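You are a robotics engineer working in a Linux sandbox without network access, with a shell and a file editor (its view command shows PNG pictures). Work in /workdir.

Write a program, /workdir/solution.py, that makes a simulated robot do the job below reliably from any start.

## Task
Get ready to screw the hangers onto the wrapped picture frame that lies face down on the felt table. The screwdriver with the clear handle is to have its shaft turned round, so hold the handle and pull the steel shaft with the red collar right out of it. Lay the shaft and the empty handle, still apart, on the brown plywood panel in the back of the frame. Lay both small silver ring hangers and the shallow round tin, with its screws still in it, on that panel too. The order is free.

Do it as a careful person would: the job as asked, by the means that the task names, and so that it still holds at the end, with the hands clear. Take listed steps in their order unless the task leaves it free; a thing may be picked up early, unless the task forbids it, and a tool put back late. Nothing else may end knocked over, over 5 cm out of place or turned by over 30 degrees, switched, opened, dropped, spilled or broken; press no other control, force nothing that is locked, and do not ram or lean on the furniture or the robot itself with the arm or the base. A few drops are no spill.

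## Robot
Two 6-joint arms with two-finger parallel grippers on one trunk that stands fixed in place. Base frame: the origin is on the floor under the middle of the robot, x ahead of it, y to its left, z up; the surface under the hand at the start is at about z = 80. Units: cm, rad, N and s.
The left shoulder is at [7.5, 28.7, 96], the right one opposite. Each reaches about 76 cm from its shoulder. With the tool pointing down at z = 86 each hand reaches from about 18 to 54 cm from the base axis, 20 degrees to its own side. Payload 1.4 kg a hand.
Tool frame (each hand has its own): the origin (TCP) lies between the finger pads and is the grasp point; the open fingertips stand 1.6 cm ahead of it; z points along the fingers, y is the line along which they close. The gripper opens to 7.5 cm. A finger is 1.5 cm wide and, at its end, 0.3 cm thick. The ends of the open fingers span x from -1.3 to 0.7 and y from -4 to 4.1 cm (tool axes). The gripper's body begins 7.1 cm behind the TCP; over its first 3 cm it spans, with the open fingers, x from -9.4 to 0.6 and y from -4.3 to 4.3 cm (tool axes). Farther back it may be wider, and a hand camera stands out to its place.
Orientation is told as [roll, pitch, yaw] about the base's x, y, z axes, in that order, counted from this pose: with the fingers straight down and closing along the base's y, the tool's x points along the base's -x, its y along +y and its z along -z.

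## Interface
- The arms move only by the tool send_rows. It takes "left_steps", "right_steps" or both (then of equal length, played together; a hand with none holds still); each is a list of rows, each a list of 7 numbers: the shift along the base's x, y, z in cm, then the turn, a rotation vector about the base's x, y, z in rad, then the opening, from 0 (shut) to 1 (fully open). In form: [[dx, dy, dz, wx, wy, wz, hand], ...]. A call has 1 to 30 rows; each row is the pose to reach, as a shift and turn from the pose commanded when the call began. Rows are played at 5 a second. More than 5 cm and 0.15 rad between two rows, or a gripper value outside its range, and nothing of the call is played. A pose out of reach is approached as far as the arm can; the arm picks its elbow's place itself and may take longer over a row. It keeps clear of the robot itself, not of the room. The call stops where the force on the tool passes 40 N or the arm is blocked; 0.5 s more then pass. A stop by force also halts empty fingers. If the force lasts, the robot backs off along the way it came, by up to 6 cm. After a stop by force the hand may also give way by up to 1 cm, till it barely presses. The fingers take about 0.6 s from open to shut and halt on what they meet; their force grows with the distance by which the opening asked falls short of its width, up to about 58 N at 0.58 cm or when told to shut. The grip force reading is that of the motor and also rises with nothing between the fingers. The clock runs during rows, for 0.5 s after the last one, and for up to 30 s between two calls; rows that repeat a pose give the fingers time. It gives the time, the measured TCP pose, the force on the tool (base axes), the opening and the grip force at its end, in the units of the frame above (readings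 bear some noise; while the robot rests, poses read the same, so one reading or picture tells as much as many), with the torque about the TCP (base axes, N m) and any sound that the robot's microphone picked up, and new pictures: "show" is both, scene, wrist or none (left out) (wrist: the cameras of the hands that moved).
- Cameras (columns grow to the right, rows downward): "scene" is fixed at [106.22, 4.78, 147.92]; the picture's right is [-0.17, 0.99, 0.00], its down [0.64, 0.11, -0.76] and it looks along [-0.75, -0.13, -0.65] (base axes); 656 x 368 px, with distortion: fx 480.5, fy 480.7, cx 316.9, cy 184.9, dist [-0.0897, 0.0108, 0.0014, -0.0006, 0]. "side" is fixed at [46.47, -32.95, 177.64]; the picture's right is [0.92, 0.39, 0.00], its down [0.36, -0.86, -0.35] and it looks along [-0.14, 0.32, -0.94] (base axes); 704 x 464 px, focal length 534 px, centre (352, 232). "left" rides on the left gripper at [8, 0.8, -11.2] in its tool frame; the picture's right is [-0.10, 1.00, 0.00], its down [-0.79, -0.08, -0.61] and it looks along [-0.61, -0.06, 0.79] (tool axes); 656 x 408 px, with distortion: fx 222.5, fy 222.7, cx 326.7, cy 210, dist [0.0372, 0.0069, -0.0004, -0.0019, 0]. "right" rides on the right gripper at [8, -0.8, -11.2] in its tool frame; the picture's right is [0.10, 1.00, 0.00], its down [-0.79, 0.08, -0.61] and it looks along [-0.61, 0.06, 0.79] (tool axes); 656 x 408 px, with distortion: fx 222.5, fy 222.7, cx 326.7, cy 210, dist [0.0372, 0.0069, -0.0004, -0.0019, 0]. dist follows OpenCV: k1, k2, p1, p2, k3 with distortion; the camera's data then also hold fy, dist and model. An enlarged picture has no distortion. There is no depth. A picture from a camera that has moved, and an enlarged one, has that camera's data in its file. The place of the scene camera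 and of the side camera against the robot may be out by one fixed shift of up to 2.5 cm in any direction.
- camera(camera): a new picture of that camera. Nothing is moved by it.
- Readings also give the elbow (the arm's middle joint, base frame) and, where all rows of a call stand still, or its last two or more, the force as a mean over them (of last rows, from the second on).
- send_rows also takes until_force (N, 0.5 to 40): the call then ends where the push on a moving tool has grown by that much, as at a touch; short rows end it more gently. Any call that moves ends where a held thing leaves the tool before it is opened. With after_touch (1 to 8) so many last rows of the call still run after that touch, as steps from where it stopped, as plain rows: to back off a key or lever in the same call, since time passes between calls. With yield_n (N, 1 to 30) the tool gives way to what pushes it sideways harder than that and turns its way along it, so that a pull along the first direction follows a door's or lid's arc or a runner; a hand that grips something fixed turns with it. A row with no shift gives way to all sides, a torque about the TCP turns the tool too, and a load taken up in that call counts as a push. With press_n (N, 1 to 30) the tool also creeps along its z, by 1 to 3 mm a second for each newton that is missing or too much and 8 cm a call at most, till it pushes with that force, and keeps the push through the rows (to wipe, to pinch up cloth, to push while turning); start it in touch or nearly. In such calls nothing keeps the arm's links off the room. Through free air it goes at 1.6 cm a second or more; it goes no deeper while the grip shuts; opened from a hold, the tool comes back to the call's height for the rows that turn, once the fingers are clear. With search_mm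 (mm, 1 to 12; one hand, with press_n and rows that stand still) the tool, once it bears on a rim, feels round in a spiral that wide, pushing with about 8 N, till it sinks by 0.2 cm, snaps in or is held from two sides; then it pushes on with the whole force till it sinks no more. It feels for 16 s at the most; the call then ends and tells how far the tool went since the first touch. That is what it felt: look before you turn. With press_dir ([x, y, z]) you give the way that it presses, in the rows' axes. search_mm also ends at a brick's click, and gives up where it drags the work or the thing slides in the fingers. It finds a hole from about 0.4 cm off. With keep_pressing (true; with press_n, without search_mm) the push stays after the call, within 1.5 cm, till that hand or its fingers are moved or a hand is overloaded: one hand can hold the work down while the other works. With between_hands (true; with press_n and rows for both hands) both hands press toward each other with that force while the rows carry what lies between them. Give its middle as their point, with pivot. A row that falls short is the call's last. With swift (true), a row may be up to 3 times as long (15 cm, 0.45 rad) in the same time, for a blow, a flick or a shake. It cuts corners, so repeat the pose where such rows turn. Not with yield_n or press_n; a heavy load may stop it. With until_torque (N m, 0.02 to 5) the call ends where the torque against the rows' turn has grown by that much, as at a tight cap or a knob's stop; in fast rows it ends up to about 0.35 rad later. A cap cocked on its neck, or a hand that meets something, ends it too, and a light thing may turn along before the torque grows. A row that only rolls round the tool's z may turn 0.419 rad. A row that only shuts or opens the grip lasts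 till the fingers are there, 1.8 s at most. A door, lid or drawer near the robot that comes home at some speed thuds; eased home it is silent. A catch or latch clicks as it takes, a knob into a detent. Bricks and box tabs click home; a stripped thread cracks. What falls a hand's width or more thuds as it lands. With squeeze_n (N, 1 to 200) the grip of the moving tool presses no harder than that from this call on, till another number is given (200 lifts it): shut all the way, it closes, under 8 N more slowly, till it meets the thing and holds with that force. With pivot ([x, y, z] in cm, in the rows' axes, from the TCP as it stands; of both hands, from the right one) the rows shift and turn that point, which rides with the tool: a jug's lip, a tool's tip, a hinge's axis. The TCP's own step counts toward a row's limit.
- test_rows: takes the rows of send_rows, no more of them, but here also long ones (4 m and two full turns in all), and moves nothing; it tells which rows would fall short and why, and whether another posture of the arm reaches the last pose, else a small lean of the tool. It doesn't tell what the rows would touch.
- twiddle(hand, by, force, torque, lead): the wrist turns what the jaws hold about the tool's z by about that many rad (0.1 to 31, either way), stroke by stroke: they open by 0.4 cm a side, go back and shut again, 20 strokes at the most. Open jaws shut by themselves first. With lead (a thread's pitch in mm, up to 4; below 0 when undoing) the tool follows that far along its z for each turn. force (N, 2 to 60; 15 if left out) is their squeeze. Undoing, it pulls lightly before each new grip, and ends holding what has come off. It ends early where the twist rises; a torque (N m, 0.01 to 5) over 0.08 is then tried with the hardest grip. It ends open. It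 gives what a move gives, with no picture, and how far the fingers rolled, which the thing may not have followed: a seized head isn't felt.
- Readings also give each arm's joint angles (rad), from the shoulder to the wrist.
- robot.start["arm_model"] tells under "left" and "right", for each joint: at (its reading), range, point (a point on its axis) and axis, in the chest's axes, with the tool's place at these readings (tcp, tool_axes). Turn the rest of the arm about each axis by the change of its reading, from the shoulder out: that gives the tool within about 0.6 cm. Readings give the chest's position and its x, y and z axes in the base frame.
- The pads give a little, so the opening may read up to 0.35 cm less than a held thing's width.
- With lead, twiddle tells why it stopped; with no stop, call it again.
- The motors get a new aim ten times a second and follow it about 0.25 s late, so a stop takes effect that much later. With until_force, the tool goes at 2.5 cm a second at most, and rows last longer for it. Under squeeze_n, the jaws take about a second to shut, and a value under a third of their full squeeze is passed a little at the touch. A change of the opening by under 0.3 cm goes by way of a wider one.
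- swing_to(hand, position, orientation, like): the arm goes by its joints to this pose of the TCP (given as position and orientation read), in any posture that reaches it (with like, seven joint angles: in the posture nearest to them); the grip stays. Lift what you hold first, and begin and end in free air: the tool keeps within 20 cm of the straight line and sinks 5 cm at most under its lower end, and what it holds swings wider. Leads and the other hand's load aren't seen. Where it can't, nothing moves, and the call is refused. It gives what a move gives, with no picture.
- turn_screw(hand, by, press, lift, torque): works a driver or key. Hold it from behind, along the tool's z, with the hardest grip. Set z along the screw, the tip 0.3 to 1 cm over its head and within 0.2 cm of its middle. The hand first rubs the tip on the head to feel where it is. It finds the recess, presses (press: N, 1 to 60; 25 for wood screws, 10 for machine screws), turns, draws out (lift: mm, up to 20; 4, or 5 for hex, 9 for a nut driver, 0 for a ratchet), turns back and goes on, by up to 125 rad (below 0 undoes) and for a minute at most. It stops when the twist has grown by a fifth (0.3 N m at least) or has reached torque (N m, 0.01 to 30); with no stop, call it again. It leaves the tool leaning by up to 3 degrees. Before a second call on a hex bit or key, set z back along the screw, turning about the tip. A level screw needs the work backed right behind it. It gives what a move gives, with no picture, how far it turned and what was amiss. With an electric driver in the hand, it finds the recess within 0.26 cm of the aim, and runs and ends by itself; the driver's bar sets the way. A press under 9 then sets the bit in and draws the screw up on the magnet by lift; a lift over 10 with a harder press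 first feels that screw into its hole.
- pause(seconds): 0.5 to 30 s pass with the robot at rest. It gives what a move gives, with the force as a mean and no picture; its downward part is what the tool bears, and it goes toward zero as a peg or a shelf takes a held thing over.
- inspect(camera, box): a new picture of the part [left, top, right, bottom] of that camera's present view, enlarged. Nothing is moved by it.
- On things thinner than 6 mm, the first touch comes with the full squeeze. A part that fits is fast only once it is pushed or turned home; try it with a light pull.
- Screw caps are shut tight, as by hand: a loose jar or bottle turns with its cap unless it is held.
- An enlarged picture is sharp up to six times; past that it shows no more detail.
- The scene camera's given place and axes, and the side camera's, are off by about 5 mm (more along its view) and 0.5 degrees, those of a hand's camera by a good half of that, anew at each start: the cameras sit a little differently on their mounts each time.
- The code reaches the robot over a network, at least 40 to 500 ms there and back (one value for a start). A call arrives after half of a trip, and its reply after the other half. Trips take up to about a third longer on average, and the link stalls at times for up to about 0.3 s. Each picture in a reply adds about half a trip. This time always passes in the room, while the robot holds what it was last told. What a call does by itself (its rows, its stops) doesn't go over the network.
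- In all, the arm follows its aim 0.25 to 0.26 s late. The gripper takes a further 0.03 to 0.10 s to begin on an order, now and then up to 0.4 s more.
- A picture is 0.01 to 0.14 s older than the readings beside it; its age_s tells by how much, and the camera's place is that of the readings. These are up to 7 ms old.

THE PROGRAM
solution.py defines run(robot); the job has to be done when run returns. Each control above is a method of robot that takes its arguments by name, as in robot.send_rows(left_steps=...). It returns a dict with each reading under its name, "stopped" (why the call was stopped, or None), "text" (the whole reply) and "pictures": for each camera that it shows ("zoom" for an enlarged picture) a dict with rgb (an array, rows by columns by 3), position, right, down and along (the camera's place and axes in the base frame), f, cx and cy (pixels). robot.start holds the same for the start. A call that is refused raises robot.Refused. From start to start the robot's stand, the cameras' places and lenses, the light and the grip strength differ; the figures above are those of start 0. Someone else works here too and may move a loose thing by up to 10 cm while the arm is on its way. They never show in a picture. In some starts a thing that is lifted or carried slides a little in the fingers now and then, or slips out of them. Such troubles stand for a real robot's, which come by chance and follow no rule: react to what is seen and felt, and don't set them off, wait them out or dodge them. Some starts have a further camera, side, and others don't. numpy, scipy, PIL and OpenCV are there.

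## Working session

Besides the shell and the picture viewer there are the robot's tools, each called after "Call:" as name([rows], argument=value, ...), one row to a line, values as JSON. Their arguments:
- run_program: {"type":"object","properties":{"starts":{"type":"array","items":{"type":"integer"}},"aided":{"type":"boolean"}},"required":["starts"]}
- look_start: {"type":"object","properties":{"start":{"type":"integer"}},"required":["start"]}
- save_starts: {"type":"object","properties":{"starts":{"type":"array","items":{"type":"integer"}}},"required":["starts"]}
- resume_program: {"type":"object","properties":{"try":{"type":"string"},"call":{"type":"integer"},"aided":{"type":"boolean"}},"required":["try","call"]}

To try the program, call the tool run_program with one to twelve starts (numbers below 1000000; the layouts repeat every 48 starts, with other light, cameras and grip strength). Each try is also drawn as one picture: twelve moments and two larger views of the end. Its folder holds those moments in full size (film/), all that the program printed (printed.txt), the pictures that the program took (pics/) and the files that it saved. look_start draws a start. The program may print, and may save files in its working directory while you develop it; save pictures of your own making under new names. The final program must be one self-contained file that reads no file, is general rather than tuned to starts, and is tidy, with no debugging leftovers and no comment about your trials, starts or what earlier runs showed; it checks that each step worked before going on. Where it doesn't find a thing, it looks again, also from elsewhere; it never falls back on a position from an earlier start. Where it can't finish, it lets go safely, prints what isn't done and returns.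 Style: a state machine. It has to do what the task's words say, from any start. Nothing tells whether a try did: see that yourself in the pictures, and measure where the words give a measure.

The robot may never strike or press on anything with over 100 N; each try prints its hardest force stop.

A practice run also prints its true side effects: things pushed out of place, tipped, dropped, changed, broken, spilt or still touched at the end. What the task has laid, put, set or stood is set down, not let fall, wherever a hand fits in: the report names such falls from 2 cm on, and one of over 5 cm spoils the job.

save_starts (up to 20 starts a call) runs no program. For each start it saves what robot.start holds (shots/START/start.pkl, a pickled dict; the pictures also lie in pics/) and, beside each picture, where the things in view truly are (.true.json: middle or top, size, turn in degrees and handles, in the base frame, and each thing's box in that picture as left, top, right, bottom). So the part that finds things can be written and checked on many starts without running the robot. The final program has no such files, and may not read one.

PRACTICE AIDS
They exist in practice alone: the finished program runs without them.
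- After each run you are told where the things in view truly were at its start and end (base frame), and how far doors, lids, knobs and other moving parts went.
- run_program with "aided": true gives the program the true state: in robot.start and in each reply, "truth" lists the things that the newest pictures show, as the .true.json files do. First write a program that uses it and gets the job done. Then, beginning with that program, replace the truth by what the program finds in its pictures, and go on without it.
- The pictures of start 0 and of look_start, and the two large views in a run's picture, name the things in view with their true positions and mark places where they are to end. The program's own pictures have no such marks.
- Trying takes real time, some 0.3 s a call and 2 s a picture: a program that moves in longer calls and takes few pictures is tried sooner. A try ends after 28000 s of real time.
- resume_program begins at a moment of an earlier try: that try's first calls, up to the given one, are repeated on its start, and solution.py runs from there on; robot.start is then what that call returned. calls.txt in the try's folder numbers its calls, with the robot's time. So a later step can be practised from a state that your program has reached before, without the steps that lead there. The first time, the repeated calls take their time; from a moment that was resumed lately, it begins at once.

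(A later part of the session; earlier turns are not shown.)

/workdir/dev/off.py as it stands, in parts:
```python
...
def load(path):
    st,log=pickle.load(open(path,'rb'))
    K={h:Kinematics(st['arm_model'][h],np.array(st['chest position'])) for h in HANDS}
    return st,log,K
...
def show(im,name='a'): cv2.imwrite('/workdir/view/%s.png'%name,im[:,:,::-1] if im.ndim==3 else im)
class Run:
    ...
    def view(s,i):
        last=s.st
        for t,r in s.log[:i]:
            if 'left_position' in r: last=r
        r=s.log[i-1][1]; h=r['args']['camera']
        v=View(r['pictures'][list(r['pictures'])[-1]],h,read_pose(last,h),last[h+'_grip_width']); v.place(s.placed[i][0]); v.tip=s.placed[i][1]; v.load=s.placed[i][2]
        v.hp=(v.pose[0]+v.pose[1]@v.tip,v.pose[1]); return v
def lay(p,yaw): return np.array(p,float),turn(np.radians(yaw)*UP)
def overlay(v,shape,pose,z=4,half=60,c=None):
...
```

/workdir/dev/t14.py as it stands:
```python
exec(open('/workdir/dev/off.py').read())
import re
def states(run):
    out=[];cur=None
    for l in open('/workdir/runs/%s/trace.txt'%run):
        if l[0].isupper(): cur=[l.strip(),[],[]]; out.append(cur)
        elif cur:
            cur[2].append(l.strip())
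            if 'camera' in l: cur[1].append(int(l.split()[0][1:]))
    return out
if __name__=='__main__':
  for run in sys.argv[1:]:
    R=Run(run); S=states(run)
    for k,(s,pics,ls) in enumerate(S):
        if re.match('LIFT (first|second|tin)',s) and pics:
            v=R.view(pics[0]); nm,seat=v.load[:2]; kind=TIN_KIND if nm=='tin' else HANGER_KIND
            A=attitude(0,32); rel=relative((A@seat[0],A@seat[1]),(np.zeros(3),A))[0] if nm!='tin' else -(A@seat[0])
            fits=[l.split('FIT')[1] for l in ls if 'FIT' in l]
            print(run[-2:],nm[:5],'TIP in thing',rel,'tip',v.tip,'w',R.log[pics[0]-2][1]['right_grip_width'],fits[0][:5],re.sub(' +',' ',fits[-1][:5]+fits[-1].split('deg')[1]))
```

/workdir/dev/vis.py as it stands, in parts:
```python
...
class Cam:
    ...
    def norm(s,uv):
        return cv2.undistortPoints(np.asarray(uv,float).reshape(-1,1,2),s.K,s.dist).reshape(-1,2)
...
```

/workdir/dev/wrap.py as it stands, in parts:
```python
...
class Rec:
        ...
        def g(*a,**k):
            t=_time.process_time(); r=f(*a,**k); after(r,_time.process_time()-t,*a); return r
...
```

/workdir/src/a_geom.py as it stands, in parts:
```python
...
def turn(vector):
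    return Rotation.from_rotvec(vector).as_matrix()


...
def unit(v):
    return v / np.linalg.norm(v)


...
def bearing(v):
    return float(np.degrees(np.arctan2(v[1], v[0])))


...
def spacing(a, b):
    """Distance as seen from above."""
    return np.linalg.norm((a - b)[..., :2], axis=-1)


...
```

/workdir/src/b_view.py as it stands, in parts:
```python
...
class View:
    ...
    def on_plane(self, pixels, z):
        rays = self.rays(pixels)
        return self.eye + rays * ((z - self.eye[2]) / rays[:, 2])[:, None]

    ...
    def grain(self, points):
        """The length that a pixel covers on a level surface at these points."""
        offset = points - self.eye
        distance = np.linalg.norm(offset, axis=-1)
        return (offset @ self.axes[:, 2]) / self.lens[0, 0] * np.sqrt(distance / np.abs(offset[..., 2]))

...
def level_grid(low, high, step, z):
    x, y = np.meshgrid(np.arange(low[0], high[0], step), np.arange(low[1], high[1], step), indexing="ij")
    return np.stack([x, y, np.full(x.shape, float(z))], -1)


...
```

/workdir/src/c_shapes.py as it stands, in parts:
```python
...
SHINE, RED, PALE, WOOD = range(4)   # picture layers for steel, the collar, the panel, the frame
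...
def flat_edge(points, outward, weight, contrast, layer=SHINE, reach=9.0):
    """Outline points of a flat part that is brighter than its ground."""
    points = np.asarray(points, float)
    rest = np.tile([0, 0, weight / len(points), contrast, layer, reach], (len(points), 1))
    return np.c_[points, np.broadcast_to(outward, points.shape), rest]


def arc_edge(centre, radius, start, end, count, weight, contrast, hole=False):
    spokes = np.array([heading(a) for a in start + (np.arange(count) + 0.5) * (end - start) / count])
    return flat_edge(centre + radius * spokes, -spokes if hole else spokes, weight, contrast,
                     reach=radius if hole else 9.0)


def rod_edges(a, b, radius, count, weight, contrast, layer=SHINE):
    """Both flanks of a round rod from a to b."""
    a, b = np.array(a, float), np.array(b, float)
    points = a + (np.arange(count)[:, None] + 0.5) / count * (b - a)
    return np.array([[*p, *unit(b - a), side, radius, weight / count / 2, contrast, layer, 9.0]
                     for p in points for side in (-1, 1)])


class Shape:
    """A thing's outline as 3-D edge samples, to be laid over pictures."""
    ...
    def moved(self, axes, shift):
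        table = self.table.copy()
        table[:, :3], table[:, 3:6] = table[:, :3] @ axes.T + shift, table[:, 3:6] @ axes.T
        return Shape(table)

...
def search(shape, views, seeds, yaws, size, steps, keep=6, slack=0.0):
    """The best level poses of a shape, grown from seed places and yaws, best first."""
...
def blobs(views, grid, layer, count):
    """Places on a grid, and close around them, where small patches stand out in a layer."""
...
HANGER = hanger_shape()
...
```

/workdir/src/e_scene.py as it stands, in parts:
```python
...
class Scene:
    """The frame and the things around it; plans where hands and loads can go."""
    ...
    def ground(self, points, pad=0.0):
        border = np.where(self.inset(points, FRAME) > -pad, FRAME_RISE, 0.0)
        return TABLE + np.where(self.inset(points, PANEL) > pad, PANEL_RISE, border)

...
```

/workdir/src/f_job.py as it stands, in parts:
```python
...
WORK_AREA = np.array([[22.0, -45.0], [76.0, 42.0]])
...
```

View /workdir/view/a.png

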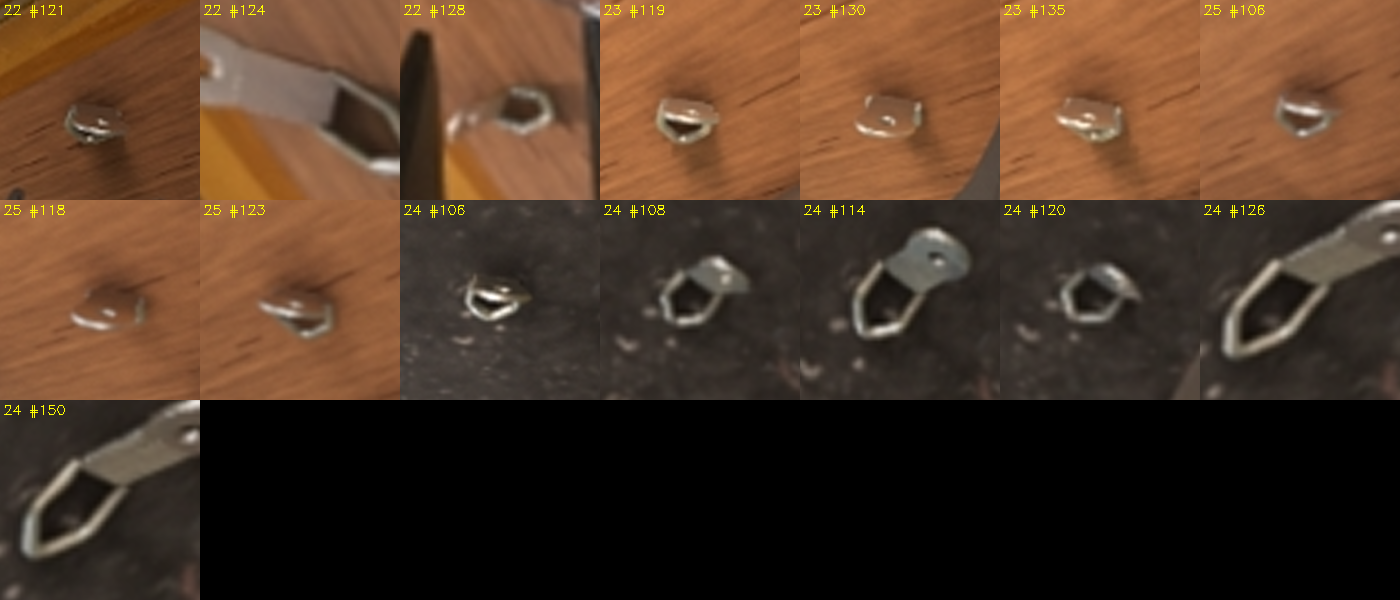

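```bash
cd /workdir && cat > dev/t17.py <<'E'
exec(open('/workdir/dev/t14.py').read().split("if __name__")[0])
def tipped(deg=52,wr=1.0):
    hinge=np.array([0.98,0,0.11]); A=turn([0,np.radians(deg),0])
    hole, along = np.array([-0.45, 0, 0.1]), np.linspace(0.05, 0.9, 4)
    edges = [arc_edge(hole, 0.68, 60, 300, 12, 3, 0.2), arc_edge(hole, 0.2, 0, 360, 6, .5, 0.2, hole=True)]
    for s in (-1, 1):
        edges.append(flat_edge([(x, 0.56 * s, 0.1) for x in along], [0, s, 0], 1, 0.2))
        edges.append(rod_edges((1.1, 0.6 * s, 0.26), (1.55, 0.68 * s, 0.9), 0.11, 3, 0.5*wr, 0.3))
        edges.append(rod_edges((1.55, 0.68 * s, 0.9), (1.93, 0, 1.33), 0.11, 3, 0.6*wr, 0.3))
    return Shape(*edges).moved(A,hinge-A@hinge)
cases=[]
for run,tp,pan,idx in (('007_start22',(45.4,12.4,82.1),(50,22.5),(121,128)),('007_start23',(40.7,9.9,82.1),(50,17.5),(119,130,135)),('007_start25',(41.7,10.2,82.1),(50,17.5),(106,118,123)),('007_start24',(45.7,-7.9,80.0),(50,22.5),(106,108,114,120,126,150))):
    R=Run(run); p=R.panel[0]*[1,1,0]+R.panel[1]@np.r_[tp[0]-pan[0],tp[1]-pan[1],tp[2]]
    for i in idx: cases.append((run[-2:]+'#%d'%i,R.view(i),p))
def best(sh,v,p):
    seeds=p+level_grid((-1.8,-1.8),(1.81,1.81),.3,0).reshape(-1,3)
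    m=search(sh,[v],seeds,np.arange(0,360,15.),1.2,(0.25,.12,.06,.03),4)
    return m[0] if m else (lay(p,0),0)
if __name__=='__main__':
  ims=[]
  for n,v,p in cases:
    rs=[best(s,v,p) for s in (HANGER,tipped(52,1),tipped(52,2.5),tipped(58,2.5),tipped(52,6))]
    e=[best(s,v,p+[0,-3.6,0] if p[2]<81 else p+[-3.6,1,0])[1] for s in (HANGER,tipped(52,2.5))]
    print(n,' '.join('%.2f y%4.0f'%(s,bearing(q[1][:,0])) for q,s in rs),'empty',np.array(e))
    ims.append(cv2.resize(overlay(v,tipped(52,2.5),rs[2][0],4,int(2.4/np.linalg.norm(p-v.eye)*222)),(200,200)))
  while len(ims)%7: ims.append(ims[0]*0)
  show(np.vstack([np.hstack(ims[k:k+7]) for k in range(0,len(ims),7)]))
E
python dev/t17.py
```

```text
22#121 0.74 y 124 0.62 y  60 0.58 y  57 0.65 y  60 0.62 y  56 empty [0.48 0.3 ]
22#128 0.66 y -91 0.82 y  45 0.86 y  46 0.78 y  42 0.87 y  46 empty [0.41 0.48]
23#119 0.67 y 175 0.79 y  50 0.78 y  50 0.78 y  48 0.71 y  58 empty [0.3  0.27]
23#130 0.65 y-148 0.62 y  62 0.50 y  61 0.59 y  51 0.57 y  36 empty [0.79 0.61]
23#135 0.64 y   7 0.63 y  50 0.56 y  29 0.72 y  36 0.60 y  29 empty [1.   0.58]
25#106 0.70 y 169 0.77 y  51 0.75 y  51 0.75 y  52 0.74 y  51 empty [0.26 0.53]
25#118 0.58 y -21 0.62 y  27 0.59 y  29 0.47 y  27 0.56 y  29 empty [0.91 0.6 ]
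25#123 0.64 y -80 0.56 y  30 0.64 y  52 0.71 y  31 0.64 y  54 empty [1.  0.6]
24#106 0.65 y -87 0.68 y   6 0.69 y  12 0.78 y   6 0.70 y  12 empty [0.31 0.44]
24#108 0.63 y  -4 0.90 y  -3 0.91 y  -3 0.85 y   5 0.93 y  -2 empty [0.3  0.44]
24#114 0.54 y 124 0.97 y  -1 0.97 y  -2 0.84 y   3 0.97 y  -2 empty [0.34 0.51]
24#120 0.53 y -14 0.87 y  -4 0.90 y  -4 0.84 y   3 0.91 y  -1 empty [0.32 0.44]
24#126 0.61 y 168 0.96 y  -4 0.97 y  -3 0.79 y  66 0.98 y  -4 empty [0.35 0.65]
24#150 0.55 y -42 0.96 y  -3 0.97 y  -3 0.81 y  78 0.97 y  -3 empty [0.35 0.68]
```

View /workdir/view/a.png

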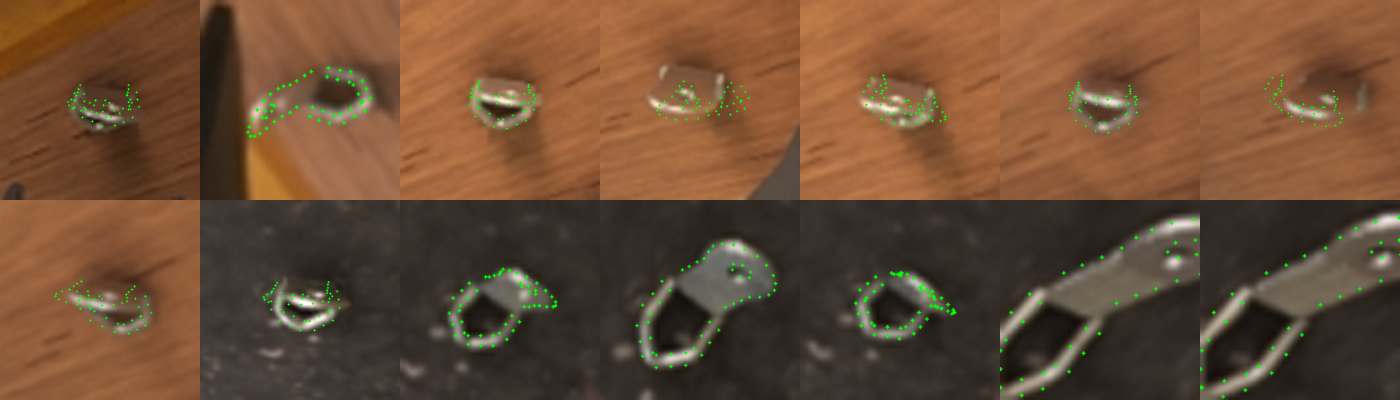

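```bash
cd /workdir && cat > dev/t18.py <<'E'
import numpy as np
from scipy.spatial import ConvexHull
np.set_printoptions(precision=2,suppress=True)
P=[]
for a in np.radians(np.arange(0,360,10)):
    for z in (0,.2): P.append((-0.45+.68*np.cos(a),.68*np.sin(a),z))
for s in(-1,1):
    for z in(0,.2): P.append((1.0,.56*s,z))
rng=np.random.default_rng(0); S=rng.normal(size=(300,3)); S/=np.linalg.norm(S,axis=1)[:,None]
for c in [(0.98,.58,.11),(0.98,-.58,.11),(1.55,.68,.9),(1.55,-.68,.9),(1.93,0,1.33)]: P+=list(np.array(c)+.11*S)
P=np.array(P)
D=rng.normal(size=(3000,3)); D/=np.linalg.norm(D,axis=1)[:,None]
for com in ([0.5,0,.3],[0.9,0,.45],[1.1,0,.55]):
    Q=P-com; d=D.copy(); h=(d@Q.T).max(1)
    for st in np.r_[[.05]*150,[.01]*100]:
        e=d+st*rng.normal(size=d.shape); e/=np.linalg.norm(e,axis=1)[:,None]; g=(e@Q.T).max(1); b=g<h; d[b]=e[b]; h[b]=g[b]
    C=[]
    for x,hh in zip(d,h):
        for c in C:
            if c[0]@x>.97: c[2]+=1;break
        else: C.append([x,hh,1])
    print(com,[(c[0],round(c[1],2),round(c[2]/30)) for c in C if c[2]>15])
E
python dev/t18.py; grep -o '"name": "[a-z_ ]*hanger[^}]*' shots/0/pics/*right.true.json | head -2; ls shots/0 shots/0/pics | head -20
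```

```text
[0.5, 0, 0.3] [(array([-0.34,  0.31,  0.89]), np.float64(0.54), 13), (array([ 0., -0., -1.]), np.float64(0.3), 45), (array([ 0.01, -0.99, -0.13]), np.float64(0.71), 8), (array([-0.38, -0.06,  0.92]), np.float64(0.52), 20), (array([-0.34, -0.3 ,  0.89]), np.float64(0.54), 3), (array([-0.25, -0.75,  0.61]), np.float64(0.72), 1), (array([ 0.  ,  0.99, -0.13]), np.float64(0.71), 9)]
[0.9, 0, 0.45] [(array([-0.33,  0.34,  0.88]), np.float64(0.55), 14), (array([ 0.01,  0.  , -1.  ]), np.float64(0.45), 13), (array([ 0.  ,  0.99, -0.13]), np.float64(0.73), 9), (array([ 0.79, -0.  , -0.61]), np.float64(0.38), 30), (array([ 0.  , -0.99, -0.13]), np.float64(0.73), 9), (array([-0.32, -0.36,  0.88]), np.float64(0.55), 14), (array([ 0.52,  0.  , -0.85]), np.float64(0.44), 1), (array([-0.37, -0.09,  0.92]), np.float64(0.54), 8)]
[1.1, 0, 0.55] [(array([-0.34,  0.29,  0.89]), np.float64(0.52), 17), (array([ 0.79,  0.  , -0.61]), np.float64(0.29), 49), (array([-0.33, -0.34,  0.88]), np.float64(0.52), 17), (array([ 0.01, -0.99, -0.13]), np.float64(0.74), 6), (array([-0.38,  0.04,  0.93]), np.float64(0.52), 4), (array([ 0.  ,  0.99, -0.13]), np.float64(0.74), 6)]
"name": "picture hanger", "centre": [46.9, -11.0, 80.7], "size": [3.3, 1.7, 1.6], "yaw": 0.0, "tilt": 2, "foot_top_z": [79.8, 81.5], "box": [473, 230, 484, 245]
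"name": "picture hanger", "centre": [39.9, -13.0, 80.7], "size": [3.3, 1.7, 1.6], "yaw": 0.0, "tilt": 2, "foot_top_z": [79.8, 81.5], "box": [484, 202, 496, 219]
shots/0:
pics
start.pkl

shots/0/pics:
000_left.json
000_left.png
000_left.true.json
000_right.json
000_right.png
000_right.true.json
000_scene.json
000_scene.png
000_scene.true.json
000_side.json
000_side.png
000_side.true.json
```

```bash
cd /workdir && cat > dev/t19.py <<'E'
exec(open('/workdir/dev/t14.py').read().split("if __name__")[0])
def hshape():
    hole, along = np.array([-0.45, 0, 0.1]), np.linspace(0.05, 0.9, 4)
    edges = [arc_edge(hole, 0.68, 60, 300, 12, 3, 0.2), arc_edge(hole, 0.2, 0, 360, 6, .7, 0.2, hole=True)]
    for s in (-1, 1):
        edges.append(flat_edge([(x, 0.56 * s, 0.1) for x in along], [0, s, 0], 1, 0.2))
        edges.append(rod_edges((1.1, 0.6 * s, 0.26), (1.55, 0.68 * s, 0.9), 0.11, 3, 0.8, 0.3))
        edges.append(rod_edges((1.55, 0.68 * s, 0.9), (1.93, 0, 1.33), 0.11, 3, 0.9, 0.3))
    return Shape(*edges)
def resting(shape,up):
    up=unit(np.array(up,float)); along=unit(np.cross(np.cross(up,[.93,0,.37]),up)); axes=np.array([along,np.cross(up,along),up])
    P=shape.table[:,:3]@axes.T; lo,hi=P.min(0),P.max(0)
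    return shape.moved(axes,-np.r_[(lo+hi)[:2]/2,lo[2]-.1])
V=[resting(hshape(),u) for u in ((0,0,1),(-.79,0,.61),(.37,0,-.93),(0,.99,.13),(0,-.99,.13))]
if __name__=='__main__':
  out=[];ims=[]
  for run in sys.argv[1:]:
    R=Run(run); S=states(run); sc=Scene(R.panel)
    idx=[i for s in S if re.match('SURVEY|REVIEW|SEEK',s[0]) for i in s[1]][:22]
    for i in idx:
        v=R.view(i); c=v.on_plane([[328,170]],80.)[0][:2]
        g=level_grid(np.maximum(c-14,WORK_AREA[0]),np.minimum(c+14,WORK_AREA[1]),.15,0); 
        if min(g.shape[:2])<9: continue
        g[...,2]=sc.ground(g); t=time.time(); seeds=blobs([v],g,SHINE,25)
        if not len(seeds): continue
        M=sorted([(s,k,p) for k,sh in enumerate(V) for p,s in search(sh,[v],seeds,np.arange(0,360,20.),1.2,(.25,.12,.06),6)],key=lambda e:-e[0]); keep=[]
        for m in M:
            if m[0]>.7 and all(spacing(m[2][0],q[2][0])>2 for q in keep): keep.append(m)
        for s,k,p in keep:
            im=cv2.resize(overlay(v,Shape(V[k].table[::4]),p,3,max(8,int(3/np.linalg.norm(p[0]-v.eye)*222))),(100,100)); s0=max([m[0] for m in M if m[1]==0 and spacing(m[2][0],p[0])<1.5]+[0])
            cv2.putText(im,'%.2f v%d %.2f'%(s,k,s0),(1,10),0,.38,(255,255,0)); cv2.putText(im,'%s#%d g%.2f'%(run[-2:],i,v.grain(p[0])),(1,97),0,.36,(255,255,0)); out.append((s,im,run,i,k,p))
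  print(time.time()-t,len(out)); pickle.dump(out,open('/tmp/fp.pkl','wb'))
  ims=[o[1] for o in sorted(out,key=lambda e:-e[0])]; ims=ims[-126:] if len(ims)<150 else ims[::len(ims)//126+1]
  while len(ims)%14: ims.append(ims[0]*0)
  show(np.vstack([np.hstack(ims[k:k+14]) for k in range(0,len(ims),14)]))
E
time python dev/t19.py 007_start20 007_start22 007_start24
```

```text
0.8273012638092041 104
real	1m2.003s
user	0m50.111s
sys	0m15.111s
```

View /workdir/view/a.png

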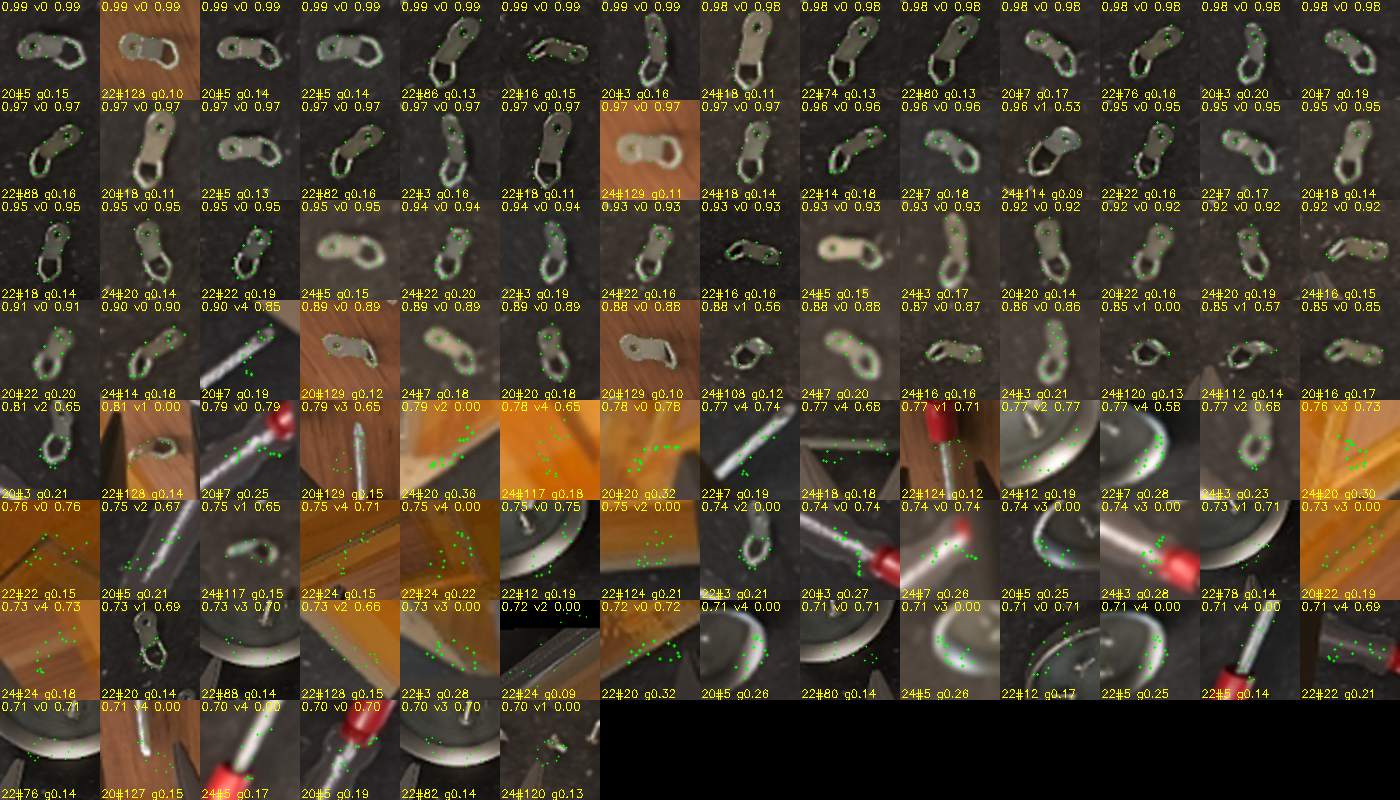

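```bash
cd /workdir && python - <<'E'
import json,glob,re
for s in (0,1,2):
    seen={}
    for f in glob.glob('shots/%d/pics/*.true.json'%s):
        d=json.load(open(f)); d=d['things'] if isinstance(d,dict) and 'things' in d else d
        for t in (d if isinstance(d,list) else list(d.values())[0]):
            if 'screw'!=t['name'][-5:] : seen[t['name'],str(t.get('centre',t.get('top')))]=t
    if s<2:
      for t in seen.values(): print(s,t['name'],t.get('centre',t.get('top')),t.get('size'),t.get('yaw'))
E
for r in runs/007_*; do sed -n '/^LIFT tin/,/^SET_DOWN tin/p' $r/trace.txt | grep -o ' w [-0-9.]* [-0-9.]*' | tr '\n' ' '; echo; done; cat dev/t9.py | head -40
```

```text
0 screwdriver [52.9, -16.4, 81.2] [2.4, 2.4, 8.8] 3.0
0 frame back [45.0, 17.5, 82.1] [24.0, 34.0] -90.0
0 picture hanger [46.9, -11.0, 80.7] [3.3, 1.7, 1.6] 0.0
0 picture hanger [39.9, -13.0, 80.7] [3.3, 1.7, 1.6] 0.0
0 screw tin [43.0, -27.0, 80.7] [8.4, 8.1, 1.4] -90.0
0 wrapped picture frame [45.0, 17.5, 81.3] [40.4, 49.7, 2.6] -90.0
0 cardboard strip [49.9, -46.5, 80.1] [4.6, 9.8, 0.3] -90.0
0 hanging cord [47.2, -66.7, 80.2] None None
0 stapler base [56.7, -46.5, 80.2] None None
0 screwdriver shaft [52.8, -11.0, 81.1] [1.6, 1.6, 14.8] 3.0
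0 stapler [60.3, -37.6, 80.5] [8.6, 1.2, 1.0] 68.0
0 stapler handle [61.0, -35.9, 82.2] None None
1 screwdriver [57.9, -11.4, 81.2] [2.4, 2.4, 8.8] 3.0
1 frame back [50.0, 22.5, 82.1] [24.0, 34.0] -90.0
1 picture hanger [51.9, -6.0, 80.7] [3.3, 1.7, 1.6] 0.0
1 picture hanger [44.9, -8.0, 80.7] [3.3, 1.7, 1.6] 0.0
1 screw tin [48.0, -22.0, 80.7] [8.4, 8.1, 1.4] -90.0
1 wrapped picture frame [50.0, 22.5, 81.3] [40.4, 49.7, 2.6] -90.0
1 screwdriver shaft [57.8, -6.0, 81.1] [1.6, 1.6, 14.8] 3.0
1 cardboard strip [54.9, -41.5, 80.1] [4.6, 9.8, 0.3] -90.0
1 stapler handle [66.0, -30.9, 82.2] None None
1 stapler [65.3, -32.6, 80.5] [8.6, 1.2, 1.0] 68.0
 w 0.18 55.2  w 0.18 55.0  w 0.18 54.3 
 w 0.46 60.3  w 0.43 59.9  w 0.42 59.8 

 w 0.0 30.4  w 0.0 30.7  w 1.82 0.1  w 1.82 0.0  w 1.82 0.1  w 1.82 0.1  w 1.82 0.0  w 1.82 0.0  w 0.44 52.7  w 0.44 52.7  w 0.44 53.0  w 0.44 53.2 
 w 0.14 50.1  w 0.14 50.3  w 0.14 49.8 
 w 0.41 57.5  w 0.4 58.5  w 0.4 57.8 
 w 0.46 59.5  w 0.45 60.0  w 0.41 59.7 
 w 0.45 53.0  w 0.45 52.8  w 0.44 53.2 
exec(open('/workdir/dev/off.py').read())
C,V,W=pickle.load(open('dev/c5.pkl','rb'))
st,log,K=load('runs/005_start1/log.pkl')
class RB: start=st
L,R=[Arm(RB,h,K[h],C) for h in HANDS]
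S=Scene((np.array([50.6,22,82.1]),np.eye(3)))
RV=[v for v in V if v.hand=='right']
for th in S.things:
    t=time.time(); print(th.name,S.find(th,RV,WORK_AREA[0],(76,4)),th.pose and th.pose[0],time.time()-t)
for th in S.things:
    t=time.time(); pose,lean=next(S.holds(th,R)); print(th.name,pose[0],lean,bearing(pose[1][:,1])-90,pose[1][2,1])
    if th.kind is DRIVER_KIND: th.kind=HANDLE_KIND
    ld=Load(th,relative(pose,th.pose),lean); b=S.berth(R,ld); th.pose=None
    rt=S.route(raised(pose,1.8),raised(b,1.2),np.vstack([gripper_body(1),ld.body()]),1.1,(0,.08,-.08,.16,-.16))
    print('  ',np.array([p[0][2] for p in rt]),all(R.reaches(p,0) for p in rt))
    th.pose=S.laid(th,compose(b,ld.seat)); print('   berth',b[0],bearing(b[1][:,1])-90,th.middle()-S.panel[0],S.done(th),time.time()-t)
```

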